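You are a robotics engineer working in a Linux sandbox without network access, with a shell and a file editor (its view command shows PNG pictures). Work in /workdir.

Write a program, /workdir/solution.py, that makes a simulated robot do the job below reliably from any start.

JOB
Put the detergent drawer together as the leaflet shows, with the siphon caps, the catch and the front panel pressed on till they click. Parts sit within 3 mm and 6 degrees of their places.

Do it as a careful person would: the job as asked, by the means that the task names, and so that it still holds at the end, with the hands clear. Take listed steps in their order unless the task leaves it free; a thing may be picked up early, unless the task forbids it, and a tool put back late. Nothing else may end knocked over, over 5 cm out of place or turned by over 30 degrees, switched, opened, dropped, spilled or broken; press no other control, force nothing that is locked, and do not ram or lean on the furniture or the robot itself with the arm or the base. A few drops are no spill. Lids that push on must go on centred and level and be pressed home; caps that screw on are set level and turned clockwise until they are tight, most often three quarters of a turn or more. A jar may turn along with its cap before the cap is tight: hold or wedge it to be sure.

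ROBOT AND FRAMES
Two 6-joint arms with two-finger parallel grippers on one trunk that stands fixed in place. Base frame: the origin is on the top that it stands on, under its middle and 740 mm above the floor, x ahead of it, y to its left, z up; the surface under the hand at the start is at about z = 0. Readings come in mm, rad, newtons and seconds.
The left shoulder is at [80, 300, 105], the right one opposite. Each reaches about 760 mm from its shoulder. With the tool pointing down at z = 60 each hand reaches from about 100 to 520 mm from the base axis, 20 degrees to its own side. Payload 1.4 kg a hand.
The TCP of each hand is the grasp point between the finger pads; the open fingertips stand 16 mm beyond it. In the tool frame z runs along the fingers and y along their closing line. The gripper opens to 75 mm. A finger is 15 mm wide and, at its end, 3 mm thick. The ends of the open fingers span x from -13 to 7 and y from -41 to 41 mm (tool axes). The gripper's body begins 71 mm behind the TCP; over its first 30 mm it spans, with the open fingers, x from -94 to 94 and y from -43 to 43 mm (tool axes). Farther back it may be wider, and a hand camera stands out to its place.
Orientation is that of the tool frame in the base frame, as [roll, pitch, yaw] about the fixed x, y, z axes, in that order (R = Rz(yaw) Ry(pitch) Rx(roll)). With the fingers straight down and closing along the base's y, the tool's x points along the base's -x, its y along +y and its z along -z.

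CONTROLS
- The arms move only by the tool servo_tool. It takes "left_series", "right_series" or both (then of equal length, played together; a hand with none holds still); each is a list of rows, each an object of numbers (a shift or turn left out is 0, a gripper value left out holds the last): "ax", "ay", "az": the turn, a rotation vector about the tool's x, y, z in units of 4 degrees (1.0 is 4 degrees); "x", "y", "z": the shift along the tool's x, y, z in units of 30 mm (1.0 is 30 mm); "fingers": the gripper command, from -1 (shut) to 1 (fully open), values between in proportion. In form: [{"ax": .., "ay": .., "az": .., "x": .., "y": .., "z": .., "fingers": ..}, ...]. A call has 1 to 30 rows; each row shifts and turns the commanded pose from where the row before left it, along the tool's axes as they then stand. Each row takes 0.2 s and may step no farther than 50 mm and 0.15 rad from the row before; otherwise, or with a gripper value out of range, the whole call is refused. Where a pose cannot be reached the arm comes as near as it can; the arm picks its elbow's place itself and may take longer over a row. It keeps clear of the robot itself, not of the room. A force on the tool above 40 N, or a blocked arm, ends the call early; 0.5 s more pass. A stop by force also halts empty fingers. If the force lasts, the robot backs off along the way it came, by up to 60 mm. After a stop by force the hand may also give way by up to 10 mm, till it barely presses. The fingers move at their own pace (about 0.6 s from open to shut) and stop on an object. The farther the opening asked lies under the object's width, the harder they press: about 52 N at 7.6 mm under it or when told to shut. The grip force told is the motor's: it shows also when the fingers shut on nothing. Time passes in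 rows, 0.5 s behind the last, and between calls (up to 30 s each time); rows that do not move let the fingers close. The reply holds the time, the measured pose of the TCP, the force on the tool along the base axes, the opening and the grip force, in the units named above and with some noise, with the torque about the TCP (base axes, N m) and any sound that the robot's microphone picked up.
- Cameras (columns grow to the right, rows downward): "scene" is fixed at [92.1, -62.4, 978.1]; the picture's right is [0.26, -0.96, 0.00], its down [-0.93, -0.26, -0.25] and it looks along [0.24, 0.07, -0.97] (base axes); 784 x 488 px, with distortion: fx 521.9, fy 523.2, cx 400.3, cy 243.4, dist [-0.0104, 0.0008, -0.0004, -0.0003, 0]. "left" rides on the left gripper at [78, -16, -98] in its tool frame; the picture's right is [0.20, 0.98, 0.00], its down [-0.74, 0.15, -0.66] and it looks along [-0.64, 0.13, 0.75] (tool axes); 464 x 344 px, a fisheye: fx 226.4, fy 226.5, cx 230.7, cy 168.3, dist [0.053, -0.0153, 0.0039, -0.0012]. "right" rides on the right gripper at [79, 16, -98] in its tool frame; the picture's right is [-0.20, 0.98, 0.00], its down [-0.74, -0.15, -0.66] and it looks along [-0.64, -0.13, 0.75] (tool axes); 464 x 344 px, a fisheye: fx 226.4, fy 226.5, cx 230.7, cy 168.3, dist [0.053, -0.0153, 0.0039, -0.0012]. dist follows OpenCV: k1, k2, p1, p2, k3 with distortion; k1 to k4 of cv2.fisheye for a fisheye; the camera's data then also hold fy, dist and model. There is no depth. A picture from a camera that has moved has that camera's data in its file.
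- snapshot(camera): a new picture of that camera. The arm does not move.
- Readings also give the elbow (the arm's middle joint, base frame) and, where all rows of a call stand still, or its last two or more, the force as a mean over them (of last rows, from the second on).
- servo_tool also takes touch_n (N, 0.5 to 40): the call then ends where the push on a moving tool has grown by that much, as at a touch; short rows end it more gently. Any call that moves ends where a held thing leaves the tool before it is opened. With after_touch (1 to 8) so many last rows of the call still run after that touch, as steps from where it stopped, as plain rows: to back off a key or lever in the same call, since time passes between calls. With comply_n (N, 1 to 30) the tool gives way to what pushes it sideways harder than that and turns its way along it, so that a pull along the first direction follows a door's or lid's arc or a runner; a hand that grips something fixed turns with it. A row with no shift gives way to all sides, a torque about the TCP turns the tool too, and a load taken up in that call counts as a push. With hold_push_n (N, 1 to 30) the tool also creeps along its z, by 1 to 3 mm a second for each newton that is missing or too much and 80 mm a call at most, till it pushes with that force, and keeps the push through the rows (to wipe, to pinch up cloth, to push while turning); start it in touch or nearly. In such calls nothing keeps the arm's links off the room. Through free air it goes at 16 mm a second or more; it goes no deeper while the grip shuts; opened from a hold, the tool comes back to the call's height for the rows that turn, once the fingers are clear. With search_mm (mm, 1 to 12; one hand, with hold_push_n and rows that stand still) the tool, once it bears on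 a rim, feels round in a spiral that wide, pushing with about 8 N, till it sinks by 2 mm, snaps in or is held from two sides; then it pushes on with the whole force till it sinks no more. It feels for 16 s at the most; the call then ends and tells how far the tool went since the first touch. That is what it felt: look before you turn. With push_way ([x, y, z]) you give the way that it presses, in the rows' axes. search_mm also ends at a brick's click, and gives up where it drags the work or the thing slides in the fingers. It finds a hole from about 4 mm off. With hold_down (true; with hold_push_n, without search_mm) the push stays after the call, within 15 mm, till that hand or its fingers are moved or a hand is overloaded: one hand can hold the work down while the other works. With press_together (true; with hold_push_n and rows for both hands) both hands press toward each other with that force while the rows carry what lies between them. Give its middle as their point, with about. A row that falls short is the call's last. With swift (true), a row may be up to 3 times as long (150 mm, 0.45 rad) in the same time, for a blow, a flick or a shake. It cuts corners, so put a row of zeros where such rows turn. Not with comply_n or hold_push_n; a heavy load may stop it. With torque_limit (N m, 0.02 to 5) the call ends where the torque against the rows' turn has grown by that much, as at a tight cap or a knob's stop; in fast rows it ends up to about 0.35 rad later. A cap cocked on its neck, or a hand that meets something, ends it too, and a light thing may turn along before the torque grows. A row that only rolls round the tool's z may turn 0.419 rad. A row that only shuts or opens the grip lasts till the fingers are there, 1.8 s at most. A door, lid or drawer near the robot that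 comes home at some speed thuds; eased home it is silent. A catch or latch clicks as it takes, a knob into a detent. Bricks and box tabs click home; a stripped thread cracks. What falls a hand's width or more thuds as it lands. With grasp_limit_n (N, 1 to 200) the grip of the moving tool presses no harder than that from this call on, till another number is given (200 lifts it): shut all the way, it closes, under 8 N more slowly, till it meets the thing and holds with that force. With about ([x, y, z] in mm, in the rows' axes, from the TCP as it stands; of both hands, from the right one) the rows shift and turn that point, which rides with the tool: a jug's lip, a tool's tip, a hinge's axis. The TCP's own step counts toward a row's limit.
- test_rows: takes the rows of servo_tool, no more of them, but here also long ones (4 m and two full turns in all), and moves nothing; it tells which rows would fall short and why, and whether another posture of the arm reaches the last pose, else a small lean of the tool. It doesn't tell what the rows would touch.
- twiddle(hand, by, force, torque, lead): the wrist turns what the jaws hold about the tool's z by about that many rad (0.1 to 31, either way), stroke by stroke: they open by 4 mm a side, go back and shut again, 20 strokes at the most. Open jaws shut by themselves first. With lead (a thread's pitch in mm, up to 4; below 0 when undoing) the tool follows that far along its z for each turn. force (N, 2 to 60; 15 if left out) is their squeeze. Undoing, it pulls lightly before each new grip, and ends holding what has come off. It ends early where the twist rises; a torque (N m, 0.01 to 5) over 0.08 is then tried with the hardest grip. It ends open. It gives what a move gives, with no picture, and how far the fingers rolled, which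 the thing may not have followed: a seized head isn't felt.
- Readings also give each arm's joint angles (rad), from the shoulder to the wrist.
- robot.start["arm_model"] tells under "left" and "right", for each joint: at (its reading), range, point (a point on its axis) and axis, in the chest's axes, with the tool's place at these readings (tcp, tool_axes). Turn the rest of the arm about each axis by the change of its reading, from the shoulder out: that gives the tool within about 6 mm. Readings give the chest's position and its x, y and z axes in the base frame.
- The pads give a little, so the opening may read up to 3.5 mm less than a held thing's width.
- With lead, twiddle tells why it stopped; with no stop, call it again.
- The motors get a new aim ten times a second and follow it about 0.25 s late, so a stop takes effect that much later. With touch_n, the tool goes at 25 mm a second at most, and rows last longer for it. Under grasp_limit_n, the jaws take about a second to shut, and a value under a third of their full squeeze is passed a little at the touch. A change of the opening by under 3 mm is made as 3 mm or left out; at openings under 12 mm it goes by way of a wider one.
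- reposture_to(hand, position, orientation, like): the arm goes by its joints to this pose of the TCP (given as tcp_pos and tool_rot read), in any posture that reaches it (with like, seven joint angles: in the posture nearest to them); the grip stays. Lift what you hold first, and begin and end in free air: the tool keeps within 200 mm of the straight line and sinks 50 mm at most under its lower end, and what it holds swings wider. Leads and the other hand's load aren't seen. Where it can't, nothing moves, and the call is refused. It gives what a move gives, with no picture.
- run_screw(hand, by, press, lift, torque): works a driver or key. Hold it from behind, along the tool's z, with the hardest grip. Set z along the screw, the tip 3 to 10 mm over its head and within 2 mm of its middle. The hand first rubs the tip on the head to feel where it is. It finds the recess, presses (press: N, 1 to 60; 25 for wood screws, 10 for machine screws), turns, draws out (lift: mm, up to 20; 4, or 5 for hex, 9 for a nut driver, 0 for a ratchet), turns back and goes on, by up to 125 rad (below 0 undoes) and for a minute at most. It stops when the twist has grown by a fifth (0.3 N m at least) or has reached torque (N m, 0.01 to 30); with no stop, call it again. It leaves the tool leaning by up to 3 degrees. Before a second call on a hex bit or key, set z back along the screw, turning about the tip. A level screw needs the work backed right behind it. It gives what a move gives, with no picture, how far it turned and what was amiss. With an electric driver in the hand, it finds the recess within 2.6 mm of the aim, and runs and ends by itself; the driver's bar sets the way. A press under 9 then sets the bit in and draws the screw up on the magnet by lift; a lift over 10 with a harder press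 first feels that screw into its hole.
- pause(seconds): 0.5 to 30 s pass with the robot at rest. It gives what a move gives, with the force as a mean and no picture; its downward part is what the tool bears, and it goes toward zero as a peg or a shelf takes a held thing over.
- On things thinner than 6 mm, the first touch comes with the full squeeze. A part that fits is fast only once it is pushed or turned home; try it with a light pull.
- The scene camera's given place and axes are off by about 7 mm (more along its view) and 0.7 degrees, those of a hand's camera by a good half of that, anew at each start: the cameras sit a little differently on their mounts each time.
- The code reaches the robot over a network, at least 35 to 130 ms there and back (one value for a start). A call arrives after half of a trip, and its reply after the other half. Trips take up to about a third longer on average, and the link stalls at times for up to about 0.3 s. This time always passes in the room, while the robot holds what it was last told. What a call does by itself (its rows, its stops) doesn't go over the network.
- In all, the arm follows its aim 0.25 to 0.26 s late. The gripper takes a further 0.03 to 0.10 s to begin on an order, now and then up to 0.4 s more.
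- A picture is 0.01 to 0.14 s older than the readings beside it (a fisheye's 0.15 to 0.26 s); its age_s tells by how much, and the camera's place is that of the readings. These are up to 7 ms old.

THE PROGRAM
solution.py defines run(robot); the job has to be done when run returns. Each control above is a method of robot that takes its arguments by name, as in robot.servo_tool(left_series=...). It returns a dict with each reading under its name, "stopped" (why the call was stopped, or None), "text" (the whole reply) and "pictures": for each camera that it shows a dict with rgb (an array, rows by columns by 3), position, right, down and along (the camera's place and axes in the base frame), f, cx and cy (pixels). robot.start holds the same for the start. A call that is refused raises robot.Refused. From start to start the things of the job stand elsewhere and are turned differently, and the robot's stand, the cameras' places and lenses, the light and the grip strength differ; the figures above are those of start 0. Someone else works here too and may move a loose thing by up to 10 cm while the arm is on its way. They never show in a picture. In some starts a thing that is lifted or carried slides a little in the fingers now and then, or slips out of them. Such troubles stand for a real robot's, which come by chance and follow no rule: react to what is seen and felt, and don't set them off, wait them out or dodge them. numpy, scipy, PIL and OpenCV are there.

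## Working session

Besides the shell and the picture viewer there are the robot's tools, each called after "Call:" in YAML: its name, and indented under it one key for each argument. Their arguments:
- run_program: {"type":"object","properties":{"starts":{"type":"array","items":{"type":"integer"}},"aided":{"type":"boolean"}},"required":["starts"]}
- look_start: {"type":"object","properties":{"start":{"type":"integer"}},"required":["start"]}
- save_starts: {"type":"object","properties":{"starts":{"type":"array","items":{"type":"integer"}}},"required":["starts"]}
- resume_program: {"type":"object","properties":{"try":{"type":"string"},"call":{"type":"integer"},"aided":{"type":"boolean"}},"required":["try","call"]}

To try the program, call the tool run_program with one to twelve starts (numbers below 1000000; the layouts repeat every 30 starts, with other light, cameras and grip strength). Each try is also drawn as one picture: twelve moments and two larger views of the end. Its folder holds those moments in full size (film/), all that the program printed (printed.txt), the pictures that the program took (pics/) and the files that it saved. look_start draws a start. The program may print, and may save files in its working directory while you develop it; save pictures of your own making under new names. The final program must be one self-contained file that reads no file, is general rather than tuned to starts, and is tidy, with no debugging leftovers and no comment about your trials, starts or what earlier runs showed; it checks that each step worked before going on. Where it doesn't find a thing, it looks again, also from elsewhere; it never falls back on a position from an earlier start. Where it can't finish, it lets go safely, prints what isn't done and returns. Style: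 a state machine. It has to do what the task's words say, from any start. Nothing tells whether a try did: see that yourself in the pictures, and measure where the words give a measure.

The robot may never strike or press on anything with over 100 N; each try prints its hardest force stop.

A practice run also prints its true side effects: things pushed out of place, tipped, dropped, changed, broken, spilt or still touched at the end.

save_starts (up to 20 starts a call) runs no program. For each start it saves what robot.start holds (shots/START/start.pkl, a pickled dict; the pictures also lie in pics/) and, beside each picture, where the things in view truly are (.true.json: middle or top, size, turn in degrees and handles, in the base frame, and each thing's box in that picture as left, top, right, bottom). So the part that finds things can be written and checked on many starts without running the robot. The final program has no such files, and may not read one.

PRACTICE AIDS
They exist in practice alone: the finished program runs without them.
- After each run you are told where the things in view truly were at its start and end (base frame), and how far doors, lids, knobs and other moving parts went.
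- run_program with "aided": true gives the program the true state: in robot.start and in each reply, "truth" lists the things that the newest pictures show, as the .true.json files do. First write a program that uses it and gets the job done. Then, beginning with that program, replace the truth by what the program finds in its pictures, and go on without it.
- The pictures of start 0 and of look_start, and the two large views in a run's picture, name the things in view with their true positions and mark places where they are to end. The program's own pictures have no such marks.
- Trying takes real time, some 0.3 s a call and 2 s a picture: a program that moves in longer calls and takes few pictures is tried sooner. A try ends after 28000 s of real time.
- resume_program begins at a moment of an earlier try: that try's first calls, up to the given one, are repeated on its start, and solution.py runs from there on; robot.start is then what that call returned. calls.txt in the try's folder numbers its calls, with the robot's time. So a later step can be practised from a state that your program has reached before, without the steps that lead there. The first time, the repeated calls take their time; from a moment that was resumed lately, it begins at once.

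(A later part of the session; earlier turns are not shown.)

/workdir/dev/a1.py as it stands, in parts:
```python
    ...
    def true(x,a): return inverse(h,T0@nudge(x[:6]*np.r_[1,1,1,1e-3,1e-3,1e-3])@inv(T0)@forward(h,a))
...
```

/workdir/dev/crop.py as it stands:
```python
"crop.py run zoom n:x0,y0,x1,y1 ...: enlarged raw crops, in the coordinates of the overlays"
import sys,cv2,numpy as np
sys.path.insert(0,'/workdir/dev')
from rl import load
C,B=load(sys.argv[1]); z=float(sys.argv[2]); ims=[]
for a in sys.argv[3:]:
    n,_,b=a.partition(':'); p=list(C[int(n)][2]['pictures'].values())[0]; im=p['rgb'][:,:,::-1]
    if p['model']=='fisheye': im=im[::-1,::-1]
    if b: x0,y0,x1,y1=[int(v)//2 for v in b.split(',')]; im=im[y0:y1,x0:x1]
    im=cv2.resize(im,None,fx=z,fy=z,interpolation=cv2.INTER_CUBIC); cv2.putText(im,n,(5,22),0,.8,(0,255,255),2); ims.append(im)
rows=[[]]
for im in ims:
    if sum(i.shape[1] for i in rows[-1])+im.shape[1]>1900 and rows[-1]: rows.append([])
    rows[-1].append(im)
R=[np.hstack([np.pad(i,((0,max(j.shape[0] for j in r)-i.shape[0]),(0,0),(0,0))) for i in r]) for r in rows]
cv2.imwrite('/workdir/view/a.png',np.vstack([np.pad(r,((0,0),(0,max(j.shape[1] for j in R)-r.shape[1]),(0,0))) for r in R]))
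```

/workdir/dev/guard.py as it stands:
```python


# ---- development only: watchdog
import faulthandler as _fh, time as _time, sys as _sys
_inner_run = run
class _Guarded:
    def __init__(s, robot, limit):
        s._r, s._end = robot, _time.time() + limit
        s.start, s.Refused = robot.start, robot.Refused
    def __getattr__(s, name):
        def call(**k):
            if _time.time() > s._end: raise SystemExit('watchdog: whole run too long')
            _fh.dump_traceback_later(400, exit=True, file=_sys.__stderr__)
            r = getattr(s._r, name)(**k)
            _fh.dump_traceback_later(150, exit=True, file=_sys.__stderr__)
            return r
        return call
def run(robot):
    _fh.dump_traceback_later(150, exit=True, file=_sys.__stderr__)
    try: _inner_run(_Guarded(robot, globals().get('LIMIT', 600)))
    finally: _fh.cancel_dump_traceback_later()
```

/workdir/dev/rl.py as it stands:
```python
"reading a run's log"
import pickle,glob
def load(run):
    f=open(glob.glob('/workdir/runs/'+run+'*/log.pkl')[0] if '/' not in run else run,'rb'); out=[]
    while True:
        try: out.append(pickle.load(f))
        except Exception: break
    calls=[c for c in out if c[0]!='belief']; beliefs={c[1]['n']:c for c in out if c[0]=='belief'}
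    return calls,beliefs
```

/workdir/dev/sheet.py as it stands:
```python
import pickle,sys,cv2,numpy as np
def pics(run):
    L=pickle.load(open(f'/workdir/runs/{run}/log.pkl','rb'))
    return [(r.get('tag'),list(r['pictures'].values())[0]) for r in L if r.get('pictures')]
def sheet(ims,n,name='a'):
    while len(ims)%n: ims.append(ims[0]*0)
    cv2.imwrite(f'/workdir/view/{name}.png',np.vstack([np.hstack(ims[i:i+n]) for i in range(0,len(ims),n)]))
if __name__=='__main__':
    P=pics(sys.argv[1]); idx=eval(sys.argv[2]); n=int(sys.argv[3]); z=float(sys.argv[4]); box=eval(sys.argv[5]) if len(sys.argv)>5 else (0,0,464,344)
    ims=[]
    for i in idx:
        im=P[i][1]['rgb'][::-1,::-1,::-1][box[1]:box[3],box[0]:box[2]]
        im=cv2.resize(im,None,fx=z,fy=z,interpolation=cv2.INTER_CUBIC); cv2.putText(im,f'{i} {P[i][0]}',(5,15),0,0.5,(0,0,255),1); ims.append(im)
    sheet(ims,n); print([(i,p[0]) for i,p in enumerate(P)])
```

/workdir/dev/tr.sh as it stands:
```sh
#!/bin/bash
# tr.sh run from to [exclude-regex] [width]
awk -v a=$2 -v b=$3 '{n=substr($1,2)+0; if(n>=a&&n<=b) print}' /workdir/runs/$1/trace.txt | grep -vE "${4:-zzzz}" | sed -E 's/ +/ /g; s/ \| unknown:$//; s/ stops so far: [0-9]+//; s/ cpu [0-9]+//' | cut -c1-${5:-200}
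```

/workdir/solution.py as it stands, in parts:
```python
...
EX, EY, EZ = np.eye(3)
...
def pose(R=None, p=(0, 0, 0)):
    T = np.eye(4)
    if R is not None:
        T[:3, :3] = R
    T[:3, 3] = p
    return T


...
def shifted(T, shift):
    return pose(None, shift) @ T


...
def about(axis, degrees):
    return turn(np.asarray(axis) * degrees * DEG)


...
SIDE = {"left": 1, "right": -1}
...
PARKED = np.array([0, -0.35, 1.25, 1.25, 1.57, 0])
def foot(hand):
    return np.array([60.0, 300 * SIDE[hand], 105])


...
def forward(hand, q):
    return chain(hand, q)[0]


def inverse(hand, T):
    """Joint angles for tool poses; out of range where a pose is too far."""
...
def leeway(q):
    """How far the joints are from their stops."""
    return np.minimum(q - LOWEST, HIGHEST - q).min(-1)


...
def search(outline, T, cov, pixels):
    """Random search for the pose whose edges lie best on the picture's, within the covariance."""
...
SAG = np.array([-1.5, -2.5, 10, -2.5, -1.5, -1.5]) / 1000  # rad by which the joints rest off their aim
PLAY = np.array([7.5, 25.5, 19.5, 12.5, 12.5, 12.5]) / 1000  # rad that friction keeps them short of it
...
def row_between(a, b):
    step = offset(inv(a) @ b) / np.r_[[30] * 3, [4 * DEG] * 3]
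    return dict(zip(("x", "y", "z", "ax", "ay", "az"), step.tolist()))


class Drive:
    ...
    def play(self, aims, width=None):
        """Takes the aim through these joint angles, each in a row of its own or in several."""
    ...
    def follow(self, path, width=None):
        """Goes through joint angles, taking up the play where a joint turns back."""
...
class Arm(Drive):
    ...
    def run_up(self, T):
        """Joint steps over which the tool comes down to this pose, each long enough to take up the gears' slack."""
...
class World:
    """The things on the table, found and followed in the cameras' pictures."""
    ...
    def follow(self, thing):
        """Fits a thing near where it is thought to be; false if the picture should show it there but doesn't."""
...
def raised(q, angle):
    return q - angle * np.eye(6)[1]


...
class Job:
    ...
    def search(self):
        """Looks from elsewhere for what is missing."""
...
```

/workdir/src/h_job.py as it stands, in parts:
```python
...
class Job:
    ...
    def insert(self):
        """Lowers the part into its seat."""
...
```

View /workdir/view/a.png

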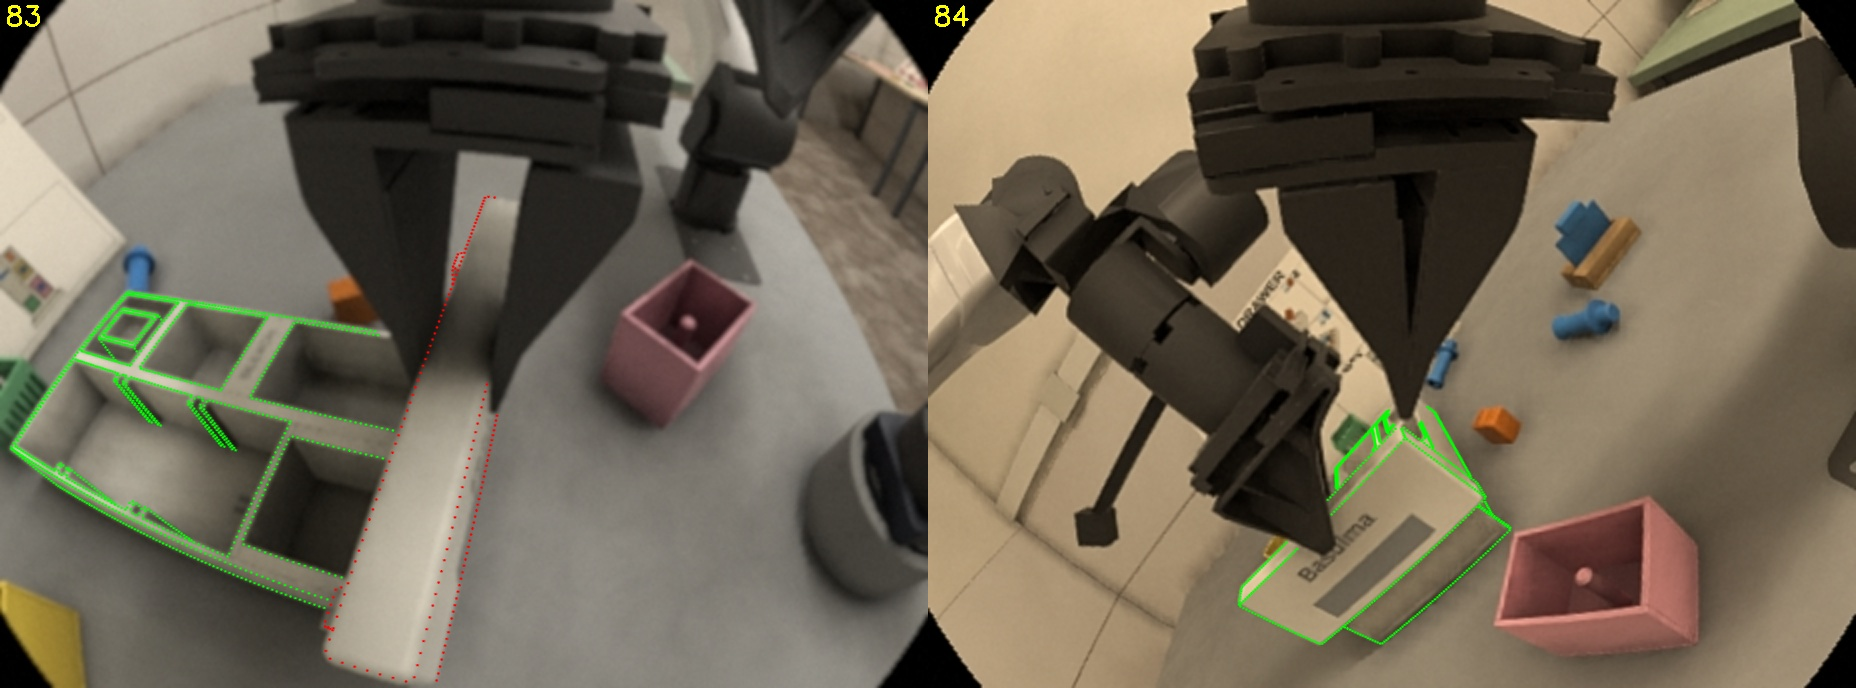

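```bash
cd /workdir; for r in 012_start0 012_start1 012_start23; do echo == $r; grep -E " plan .* w [0-9]|carry|heard|halt" -B0 runs/$r/trace.txt | cut -c1-170 | sed -E 's/ +/ /g' | head -40; done 2>/dev/null | grep -vE "carry" ; python3 - <<'E'
import sys; sys.path.insert(0,'/workdir/dev')
from rl import load
for r in ('012_start0','012_start1','012_start23'):
    C,B=load(r)
    out=[]
    for i,(n,k,rep) in enumerate(C):
        if n=='servo_tool':
            h='left' if 'left_series' in k else 'right'
            rows=k[h+'_series']
            if len(rows)==2 and 'fingers' in rows[0] and len(rows[0])==1 and rep[h+'_finger_force']>5:
                out.append('%d:%.0f>%.1f/%.0fN'%(i,(rows[0]['fingers']+1)*37.6,rep[h+'_gripper_width'],rep[h+'_finger_force']))
    print(r,*out)
print(C[5][2]['text']); print([c[2]['text'] for c in C if 'heard' in c[2].get('text','')][0])
E
```

```text
== 012_start0
[12 34s] plan panel left w 11 pad [72. 14. 38.] +45 -45 [241. 242. 14.] [219. 164. 0.]
--
[17 42s] plan panel left w 11 pad [72. 14. 38.] +45 -45 [241. 242. 14.] [219. 164. 0.]
--
[23 49s] plan panel left w 11 pad [72. 14. 38.] +45 -45 [241. 242. 14.] [219. 204. 0.]
--
[27 56s] plan panel left w 11 pad [72. 14. 38.] +45 -45 [241. 242. 14.] [219. 204. 0.]
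--
[33 62s] plan panel left w 11 pad [72. 14. 38.] +45 -45 [241. 242. 14.] [219. 164. 0.]
--
[37 69s] plan panel left w 11 pad [72. 14. 38.] +45 -45 [241. 242. 14.] [218. 203. 0.]
--
[42 82s] plan panel left w 11 pad [72. 14. 38.] +45 -45 [241. 242. 14.] [219. 204. 0.]
--
[48 88s] plan panel left w 11 pad [72. 14. 38.] +45 -45 [241. 242. 14.] [219. 164. 0.]
--
[52 96s] plan panel left w 11 pad [72. 14. 38.] +45 -45 [241. 242. 14.] [219. 164. 0.]
--
[56 106s] plan panel left w 11 pad [72. 14. 38.] +45 -45 [241. 242. 14.] [219. 164. 0.]
--
[60 114s] plan catch right w 20 pad [ 0. 0. 29.] -15 -15 [ 325. -104. 14.] final
--
--
[184 266s] servo r 4 rows [376.5, 32.1, 66.5] F [-1.8, -1.4, 21.2] w 19.2 51.5 heard: snap stops so far: 3
--
[192 273s] plan gate right w 12 pad [ 0. 0. 58.] -30 -30 [ 357. -264. 37.] final
--
--
[234 330s] plan basket left w 50 pad [ 0. 0. 55.] +0 +0 [314. 375. 28.] final
--
--
[271 387s] plan bleach cup left w 50 pad [ 0. 0. 57.] +30 +30 [479. -25. 28.] final
--
--
[310 453s] plan softener cup right w 50 pad [ 0. 0. 57.] -15 -15 [ 63. -118. 28.] final
--
== 012_start1
[12 38s] plan panel left w 11 pad [72. 13. 28.] +0 +0 [290. 238. 14.] [251. 165. 18.]
--
--
[35 71s] plan panel left w 11 pad [-72. 14. 28.] +45 -45 [258. 204. 14.] [260. 164. 0.]
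--
--
[65 116s] plan panel left w 18 pad [ 0. -9. 64.] +0 +0 [264. 160. 36.] final
--
--
[201 292s] plan catch right w 20 pad [ 0. 0. 29.] -15 -15 [ 325. -106. 14.] final
--
--
[238 344s] servo r 4 rows [458.0, -30.5, 68.3] F [3.7, 0.6, 15.3] w 19.0 53.1 heard: snap
--
[247 354s] plan gate right w 12 pad [ 0. 0. 58.] -30 -30 [ 392. -306. 37.] final
--
--
[289 414s] plan basket left w 46 pad [ 0. 0. 48.] -30 -30 [537. 43. 28.] [ 380. -120. 0.]
--
[296 440s] plan basket left w 46 pad [ 0. 0. 48.] -30 -30 [537. 48. 28.] [300. 160. 0.]
--
--
[327 493s] plan basket left w 50 pad [ 0. 0. 59.] +0 +0 [301. 159. 28.] final
--
--
[362 545s] plan bleach cup left w 60 pad [ 0. 0. 57.] -15 -15 [428. 168. 28.] final
--
--
[409 609s] plan softener cup right w 3 pad [ 0. -37. 56.] -15 -15 [ 103. -112. 28.] final
--
--
== 012_start23
[12 38s] plan panel left w 18 pad [ 0. -9. 66.] -15 -15 [309. 257. 36.] final
--
--
[216 283s] plan catch right w 20 pad [ 0. 5. 29.] -15 -15 [ 467. -144. 14.] final
--
--
[281 368s] servo r 4 rows [440.8, 15.3, 66.3] F [-1.0, -0.6, 19.8] w 19.0 54.0 heard: snap
--
[427 750s] plan gate right w 36 pad [ 0. 4. 61.] -34 -30 [ 394. -310. 37.] final
012_start0 79:12>19.2/52N 203:4>11.2/36N 246:42>49.2/52N 290:42>49.2/51N 326:42>49.2/52N 393:10>17.2/37N 423:8>14.8/37N 475:8>28.0/52N 477:28>28.0/52N
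012_start1 22:3>11.0/42N 46:3>11.4/39N 75:10>18.9/47N 210:12>19.0/53N 258:4>11.4/37N 314:38>45.1/52N 337:42>49.1/54N 378:52>59.0/54N 421:0>1.9/52N 465:8>15.0/42N
012_start23 22:10>18.7/48N 230:12>19.0/54N 437:28>35.4/54N
taken
time_s: 368.3
left_tcp_pos: [389.8, 120.6, 173.9]
left_tool_rot: [2.129, 0.229, 0.817]
left_contact_force: [2.9, -0.3, 1.6]
left_moment: [-0.02, 0.12, -0.01]
left_gripper_width: 0.0
left_finger_force: 41.2
left_joint angles: [0.44, -0.377, 0.0, 2.344, 0.194, 1.185, -1.55]
left_elbow: [-10.1, 333.0, 351.1]
right_tcp_pos: [440.8, 15.3, 66.3]
right_tool_rot: [3.117, 0.279, -2.478]
right_contact_force: [-1.0, -0.6, 19.8]
right_moment: [-0.15, 0.26, 0.02]
right_gripper_width: 19.0
right_finger_force: 54.0
right_joint angles: [0.684, 0.86, 0.0, 0.824, 1.178, 1.552, 0.019]
right_elbow: [231.1, -161.0, 276.9]
right joints allow a turn about the tool's z of: [2.094, -2.094]
chest position: [-0.0, -0.1, 105.1]
chest axes: [[1.0, 0.0, 0.0003], [0.0, 1.0, 0.0], [-0.0003, 0.0, 1.0]]
heard: snap
```

```bash
cd /workdir; cat dev/truthw.py dev/lib.py; python3 -c "
import json;d=json.load(open('shots/0/pics/000_scene.true.json'));print(json.dumps(d)[:2500])"
```

```text
"a World filled from the true poses of a layout"
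from lib import *
from cam import truth,start
def true_pose(kind,x):
    if kind is LEAFLET: R=about(EZ,x['yaw']); return pose(R,np.r_[x['centre'][:2],0]-R@[0,96,0])
    if kind is GATE: R=about(EZ,x['yaw']); return pose(R,np.r_[x['centre'][:2],6])
    rest=kind.rests[1 if x['tilt']>45 else 0]
    return pose(about(EZ,x['yaw']),np.r_[x['centre'][:2],0])@rest
def layout(s):
    TR=truth(s); out={}
    for n,kind in {"drawer": DRAWER, "leaflet": LEAFLET, "panel": PANEL, "softener cup": SOFTENER, "bleach cup": BLEACH,"basket": BASKET, "catch": CATCH, "gate": GATE, "first cap": CAP, "second cap": CAP}.items():
        c=[x for x in TR if x['name']==NAMES.get(n,n)]
        if n=='second cap': c=c[1:]
        if c: out[n]=true_pose(kind,c[0])
    if 'gate' in out: out['stand']=shifted(out['gate'],[0,0,-6])
    return out
def make(s):
    class R: start=globals()['start'](s)
    W=World(R())
    for n,T in layout(s).items():
        if n=='gate': W.gate.known=True
        else: W.things[n].lay(T,1,1)
    return W
import pickle,time,sys,json,glob,os
for f in sorted(glob.glob('/workdir/src/*.py')): exec(compile(open(f).read(),f,'exec'))
np.set_printoptions(linewidth=200,suppress=True,precision=2)
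from sheet import sheet
def overlay(W,z=2):
    v=W.view; im=cv2.resize(v.rgb[:,:,::-1],None,fx=z,fy=z,interpolation=cv2.INTER_CUBIC)
    for t in W.known():
        T=t.within(W.camera)[0]
        try: o=Outline(v,t.kind.shape,t.kind.colour,T,t.world()[2,:3],[(a,inv(W.camera.world())@b,c) for a,b,c in W.screens(t,t.world())])
        except Exception as e: continue
        for u in o.uv: cv2.circle(im,tuple(int(a) for a in((u+.5)*z-.5)*16),10,(0,255,0) if W.seen(t) else (0,0,255),-1,cv2.LINE_AA,4)
    return im[::-1,::-1].copy() if v.fisheye else im
NAMES={'drawer':'detergent drawer','leaflet':'detergent drawer leaflet','panel':'drawer front panel','basket':'tablet basket','catch':'release catch','gate':'liquid gate','first cap':'siphon cap','second cap':'siphon cap'}
def versus(W,truth):
    out=[]
    for n,t in W.things.items():
        c=[x for x in truth if x['name']==NAMES.get(n,n)]
        if not t.known: out.append(n+':?'); continue
        if not c: continue
        m=t.middle(); x=min(c,key=lambda x:np.linalg.norm(m-x['centre'])); tilt=np.degrees(np.arccos(np.clip(t.world()[2,2],-1,1)))
        out.append(f"{n}:{np.linalg.norm((m-x['centre'])[:2]):.0f}"+('' if abs(tilt-x['tilt'])<10 else ' TILT')+f"({t.score:.2f}{'*' if W.seen(t) else ''})")
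    return ' '.join(out)
{"time_s": 0.0, "things": [{"name": "detergent drawer", "centre": [278.0, 41.0, 23.0], "size": [144.0, 240.0, 46.0], "yaw": -73.0, "tilt": 0, "foot_top_z": [0.0, 46.0], "box": [326, 204, 408, 338]}, {"name": "softener cup", "centre": [57.0, -114.0, 28.0], "size": [50.0, 76.0, 56.0], "yaw": -145.0, "tilt": 0, "foot_top_z": [0.0, 56.0], "box": [391, 392, 444, 437]}, {"name": "bleach cup", "centre": [472.0, -24.0, 28.0], "size": [50.0, 60.0, 56.0], "yaw": -19.0, "tilt": 0, "foot_top_z": [0.0, 56.0], "box": [406, 159, 448, 206]}, {"name": "tablet basket", "centre": [310.0, 374.0, 28.0], "size": [50.0, 46.0, 56.0], "yaw": 64.0, "tilt": 0, "foot_top_z": [0.0, 56.0], "box": [179, 187, 225, 229]}, {"name": "liquid gate", "centre": [348.0, -260.0, 37.0], "size": [64.0, 12.0, 62.0], "yaw": -90.0, "tilt": 3, "foot_top_z": [6.0, 68.0], "box": [515, 267, 554, 282]}, {"name": "siphon cap", "centre": [241.0, -213.0, 34.0], "size": [30.0, 30.0, 67.0], "yaw": -108.0, "tilt": 0, "foot_top_z": [0.0, 67.0], "box": [487, 316, 507, 333]}, {"name": "siphon cap", "centre": [347.0, -171.0, 14.0], "size": [30.0, 30.0, 67.0], "yaw": -56.0, "tilt": 86, "foot_top_z": [-3.0, 31.0], "box": [467, 255, 504, 276]}, {"name": "release catch", "centre": [316.0, -101.0, 14.0], "size": [20.0, 30.0, 28.0], "yaw": -91.0, "tilt": 0, "foot_top_z": [0.0, 28.0], "box": [438, 262, 453, 282]}, {"name": "drawer front panel", "centre": [234.0, 243.0, 15.0], "size": [170.0, 29.0, 72.0], "yaw": 159.0, "tilt": 90, "foot_top_z": [0.0, 29.0], "box": [212, 220, 300, 314]}, {"name": "detergent drawer leaflet", "centre": [654.0, 38.0, 133.0], "size": [420.0, 193.0, 265.0], "yaw": -93.0, "tilt": 0, "foot_top_z": [0.0, 265.0], "box": [307, -9, 563, 171]}]}
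```

```bash
cd /workdir; ls runs/012_start1/ov | head -40 | tr '\n' ' '; python3 dev/crop.py 012_start1 2 15 18 24 37 39 48 
```

```text
0003.jpg 0004.jpg 0005.jpg 0007.jpg 0010.jpg 0012.jpg 0014.jpg 0017.jpg 0019.jpg 0021.jpg 0024.jpg 0026.jpg 0029.jpg 0031.jpg 0035.jpg 0037.jpg 0040.jpg 0042.jpg 0044.jpg 0048.jpg 0050.jpg 0053.jpg 0055.jpg 0057.jpg 0059.jpg 0061.jpg 0065.jpg 0067.jpg 0070.jpg 0072.jpg 0074.jpg 0077.jpg 0079.jpg 0083.jpg 0084.jpg 0086.jpg 0087.jpg 0089.jpg 0090.jpg 0092.jpg Traceback (most recent call last):
  File "/workdir/dev/crop.py", line 7, in <module>
    n,_,b=a.partition(':'); p=list(C[int(n)][2]['pictures'].values())[0]; im=p['rgb'][:,:,::-1]
                              ~~~~~~~~~~~~~~~~~~~~~~~~~~~~~~~~~~~~~~~^^^
IndexError: list index out of range
```

```bash
cd /workdir; python3 dev/crop.py 012_start1 2 14 19 24 37 44 48 57 61; cp view/a.png view/b.png; python3 dev/crop.py 012_start1 2 65 67 72 77
```

```text
(no output)
```

View /workdir/view/a.png

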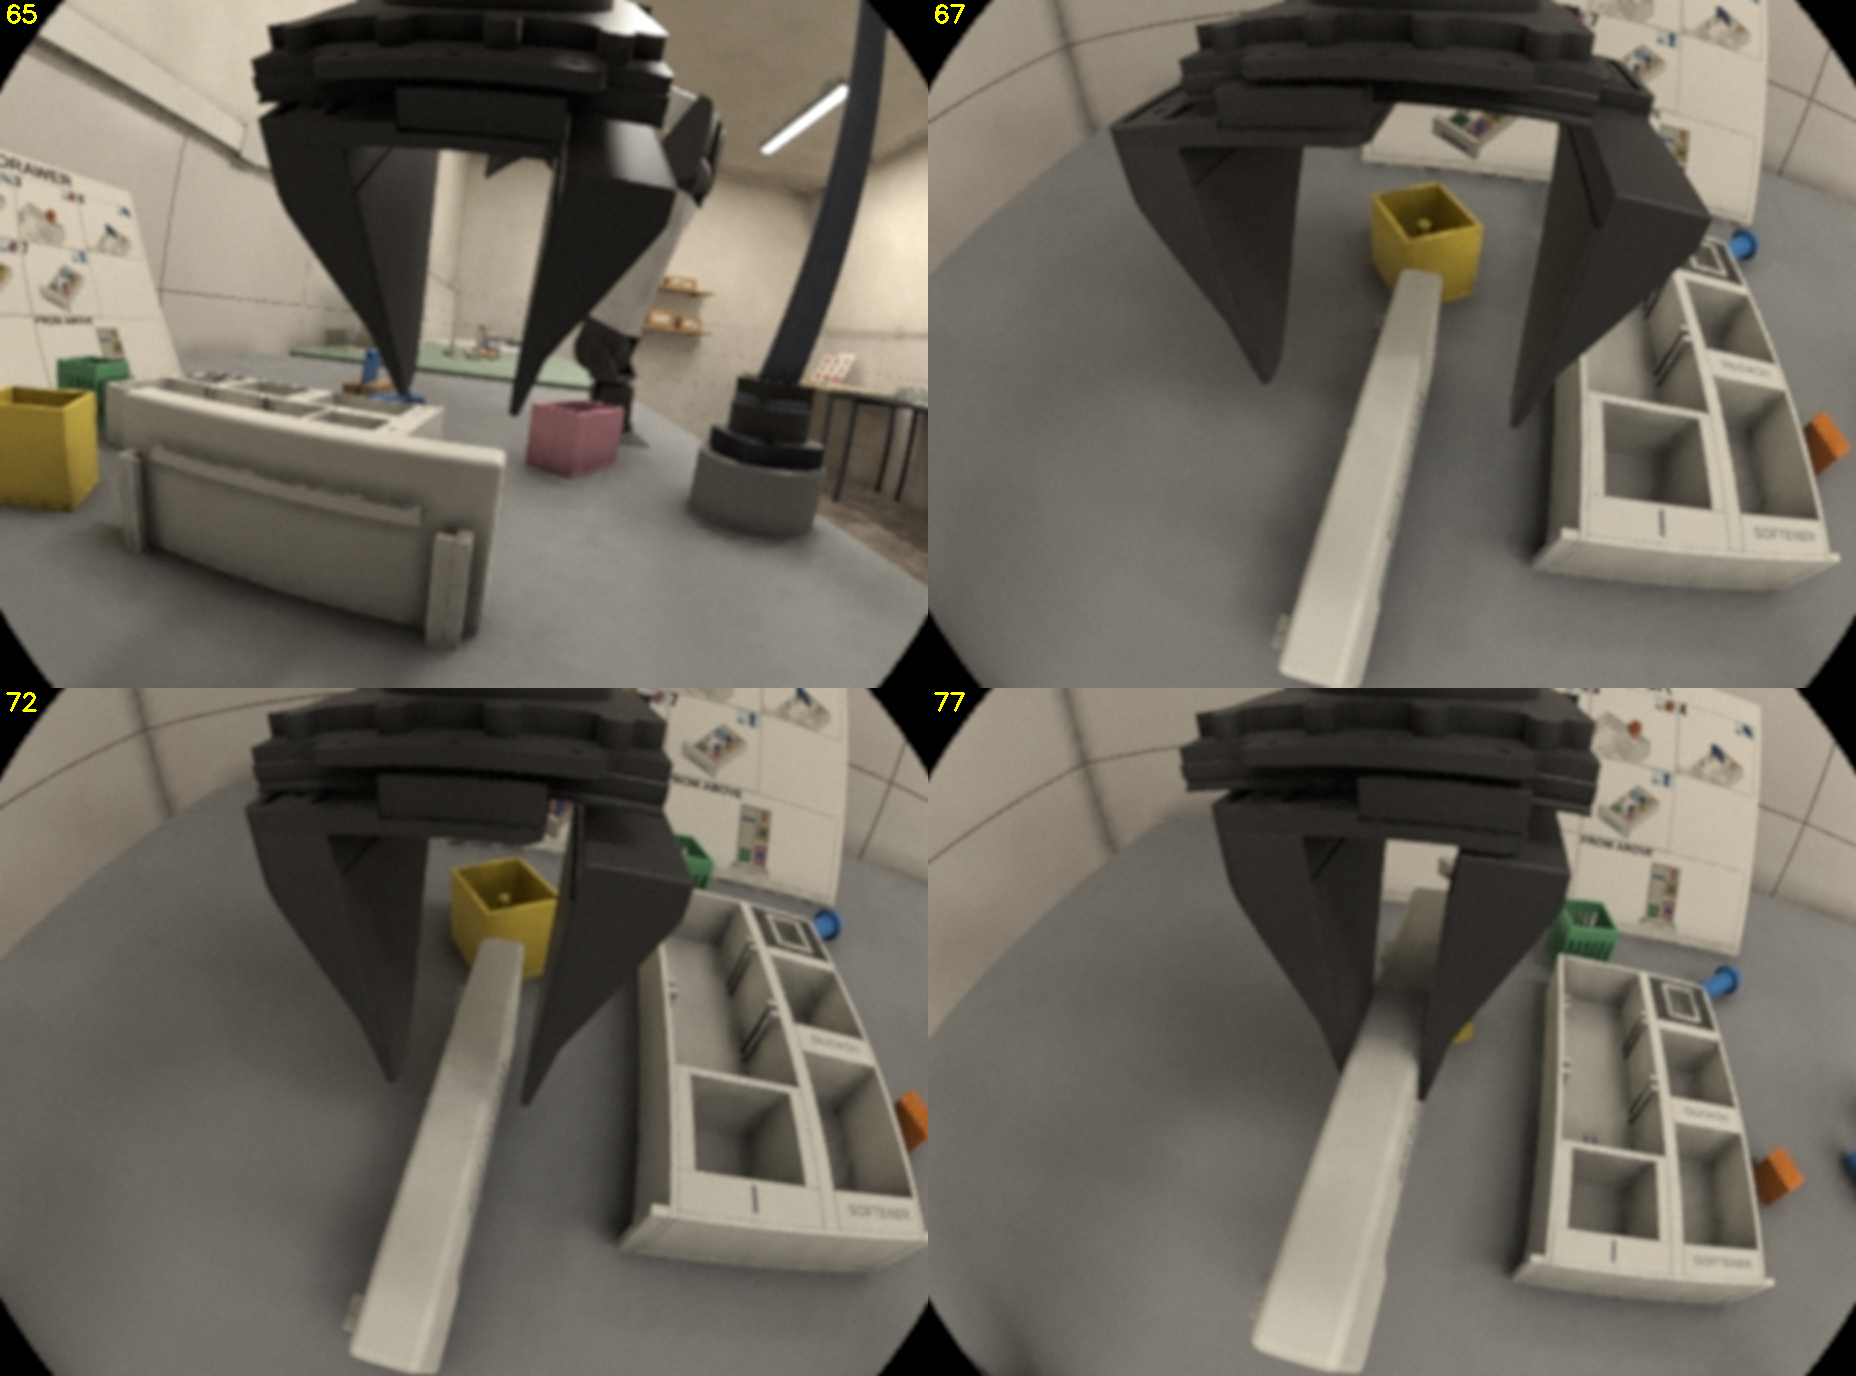

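```bash
cd /workdir; cat dev/y3.py dev/y4.py; sed -n 1,12p runs/012_start0/calls.txt | cut -c1-200; grep -m3 -B3 -A3 "would meet" runs/012_start0/trace.txt | cut -c1-330
```

```text
def run(robot):
    arm=Drive(robot,'right'); np.set_printoptions(linewidth=200,suppress=True,precision=2)
    q0=np.array([0.8,0.35,1.1,1.3,1.7,0.5]); up=np.array([14,-16,50,-40,10,12])/1000; way=np.sign(up)
    arm.follow([raised(arm.q,arm.q[1]+0.25),raised(q0,0.2),q0],0)
    ref=q0+arm.lead+way*PLAY
    def show(tag):
        d=arm.q-q0; T=forward('right',arm.q); print(tag,(d*1e3).round(1),T[:3,3]-forward('right',q0)[:3,3],arm.reply['time_s'])
    back=ref-up-2*way*PLAY
    for i in range(6):
        arm.play([back]*2+list(np.linspace(ref-up,ref,6))); show('A')
    for i in range(6):
        arm.send([{}]); show('B1')
    for i in range(3):
        arm.send([{}]*8); show('B8')
    for i in range(6):
        arm.play([back]*2+[ref-up*f for f in (1,.6,.3,.15,.07,0,0,0)]); show('D')
    for i in range(14):
        arm.play([ref+up*(i+1)/16]); d=arm.q-q0-up*(i+1)/16; print('C',(d*1e3).round(1),forward('right',arm.q)[:3,3]-forward('right',q0+up*(i+1)/16)[:3,3])
def run(robot):
    arm=Drive(robot,'right'); np.set_printoptions(linewidth=200,suppress=True,precision=2)
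    q0=np.array([0.8,0.35,1.1,1.3,1.7,0.5]); up=np.array([14,-16,50,-40,10,12])/1000; way=np.sign(up)
    arm.follow([raised(arm.q,arm.q[1]+0.25),raised(q0,0.2),q0],0)
    ref=q0+arm.lead+way*PLAY; back=ref-up-2*way*PLAY
    def show(tag,f=0):
        d=arm.q-q0-up*f; T=forward('right',arm.q); print(tag,(d*1e3).round(1),T[:3,3]-forward('right',q0+up*f)[:3,3],arm.reply['right_tcp_pos'],arm.reply['right_tool_rot'])
    arm.play([back]*2+list(np.linspace(ref-up,ref,6))); show('A')
    arm.play([ref-way*PLAY]); show('mid')
    for i in range(6): arm.send([{'z':0.001*(-1)**i}]); show('tiny mid')
    arm.play([ref]); show('edge')
    for i in range(6): arm.send([{'z':0.001*(-1)**i}]); show('tiny edge')
    for i in range(3): arm.send([{'z':0.001*(-1)**k} for k in range(12)]); show('12 tiny')
    arm.play([back]*2+list(np.linspace(ref-up,ref,6))); show('A'); f=0
    for n in (2,2,2,2,2,2,8,8,8,8,8,8):
        arm.play(list(np.linspace(ref+up*f,ref+up*(f+.25),n+1)[1:])); f+=.25; show('n%d'%n,f)
1 5.8 s servo_tool
2 11.6 s servo_tool
3 11.7 s snapshot
4 19.4 s snapshot
5 19.8 s snapshot
6 23.3 s servo_tool
7 23.4 s snapshot
8 26.8 s servo_tool
9 30.0 s servo_tool
10 30.0 s snapshot
11 33.5 s servo_tool
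12 33.5 s snapshot
```

```bash
cd /workdir; dev/tr.sh 012_start0 12 24 "vs truth|look" 420; cat > dev/y5.py <<'E'
def run(robot):
    import os, pickle, re
    n=int(re.findall(r'\d+',os.getcwd())[-1]) if re.search(r'start\d+',os.getcwd()) else int(robot.start['pictures']['scene']['rgb'].sum()%1000)
    print(os.getcwd(),n)
    rng=np.random.default_rng(n); W=World(robot); arm=W.arms[n%2]; h=arm.hand; out=dict(tests=[],runs=[],hand=h)
    for a in W.arms: a.follow([raised(a.q,a.q[1]+0.25),PARKED],0)
    for i in range(70):
        while True:
            q=np.array([rng.uniform(-1.8,1.9),rng.uniform(-.8,.8),rng.uniform(1.7,2.9),rng.uniform(-.3,1.5),rng.uniform(.5,2.6),rng.uniform(-2,2)])
            T=forward(h,q); r=np.linalg.norm((T[:3,3]-foot(h))[:2])
            if 15<T[2,3]<200 and T[2,2]<-.4 and r<230: break
        start=forward(h,arm.aim); mid=forward(h,np.array([q[0],PARKED[1],PARKED[2],PARKED[3],q[4],q[5]]))
        r=robot.test_rows(**{h+'_series':[row_between(start,mid),row_between(mid,T)]})
        out['tests'].append((q,r['text']))
    for k in range(200):
        T=pose(about(EZ,rng.uniform(-180,180))@about(EY,180+rng.uniform(-20,20)),[rng.uniform(220,400),rng.uniform(-40,100)*SIDE[h],rng.uniform(130,150)])
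        q=inverse(h,T)
        if leeway(q)>.25: break
    arm.follow([raised(q,.25),q]); up=arm.run_up(T); way=np.sign(up); ref=q-SAG+way*PLAY
    down=(inverse(h,shifted(T,-4*EZ))-q)/4
    def line(a,b,n): return list(np.linspace(a,b,n+1)[1:])
    def back(f): return [ref-up*f-2*way*PLAY]*2
    variants={'A':back(1)+[ref-up]+line(ref-up,ref,5),'jump':back(1)+[ref,ref],'fast':back(2.5)+line(ref-2.5*up,ref,2),'ease':back(2)+[ref-up*f for f in (1,.5,.25,.1,.03,0)]}
    for name,aims in variants.items():
        for i in range(6):
            arm.play(aims); out['runs'].append((name,arm.q-q,forward(h,arm.q)[:3,3]-T[:3,3]))
    for name,count in (('d2',2),('d10',10)):
        for i in range(3):
            arm.play(variants['A']); a=forward(h,arm.q)[:3,3]
            arm.play(line(ref,ref+down*8,count)); out['runs'].append((name,arm.q-q,forward(h,arm.q)[:3,3]-a+8*EZ))
    out['q']=q; pickle.dump(out,open('out.pkl','wb'))
E
cat src/*.py dev/y5.py > solution.py; echo "LIMIT=900" >> solution.py; cat dev/guard.py >> solution.py; python3 -m py_compile solution.py
```

```text
[12 34s] search
[12 34s] next_step
[12 34s] plan panel
[12 34s] plan panel left w 11 pad [72. 14. 38.] +45 -45 [241. 242. 14.] [219. 164. 0.]
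[12 34s] reach panel
[13 39s] servo l 16 rows [166.7, 272.4, 108.5] F [0.3, 1.5, 1.1] w 74.4 0.1 
[14 39s] grip panel
[15 40s] servo l 8 rows [166.1, 271.1, 104.7] F [-0.2, 1.1, 2.2] w 31.2 0.1 
[15 40s] recover panel
[16 41s] servo l 3 rows [166.9, 270.6, 105.8] F [3.3, 2.7, 0.9] w 31.2 0.0 
[17 42s] servo r 3 rows [272.8, -441.7, 388.5] F [-1.7, -0.2, -6.8] w 0.0 40.0 
[17 42s] search panel
[17 42s] plan panel
[17 42s] plan panel left w 11 pad [72. 14. 38.] +45 -45 [241. 242. 14.] [219. 164. 0.]
[17 42s] reach panel
[18 43s] repos l 0 rows [166.7, 270.7, 105.8] F [-0.5, -0.4, -1.8] w 31.2 0.1 
[19 45s] servo l 4 rows [166.5, 270.7, 99.1] F [0.4, 0.4, 2.0] w 75.2 0.0 
[20 45s] grip panel
[21 46s] servo l 8 rows [166.5, 270.3, 98.8] F [-0.1, 0.5, 2.1] w 30.8 0.2 
[21 46s] recover panel
[22 47s] servo l 3 rows [166.0, 270.6, 99.5] F [-0.2, -1.1, -2.3] w 30.8 0.0 
[23 49s] servo r 3 rows [275.9, -444.3, 391.6] F [-1.2, 0.4, -7.1] w 0.0 40.2 
[23 49s] search panel
[23 49s] plan panel
[23 49s] plan panel left w 11 pad [72. 14. 38.] +45 -45 [241. 242. 14.] [219. 204. 0.]
[23 49s] reach panel
[24 50s] repos l 0 rows [166.1, 270.6, 99.5] F [-0.1, 0.0, -0.9] w 30.8 0.1 
```

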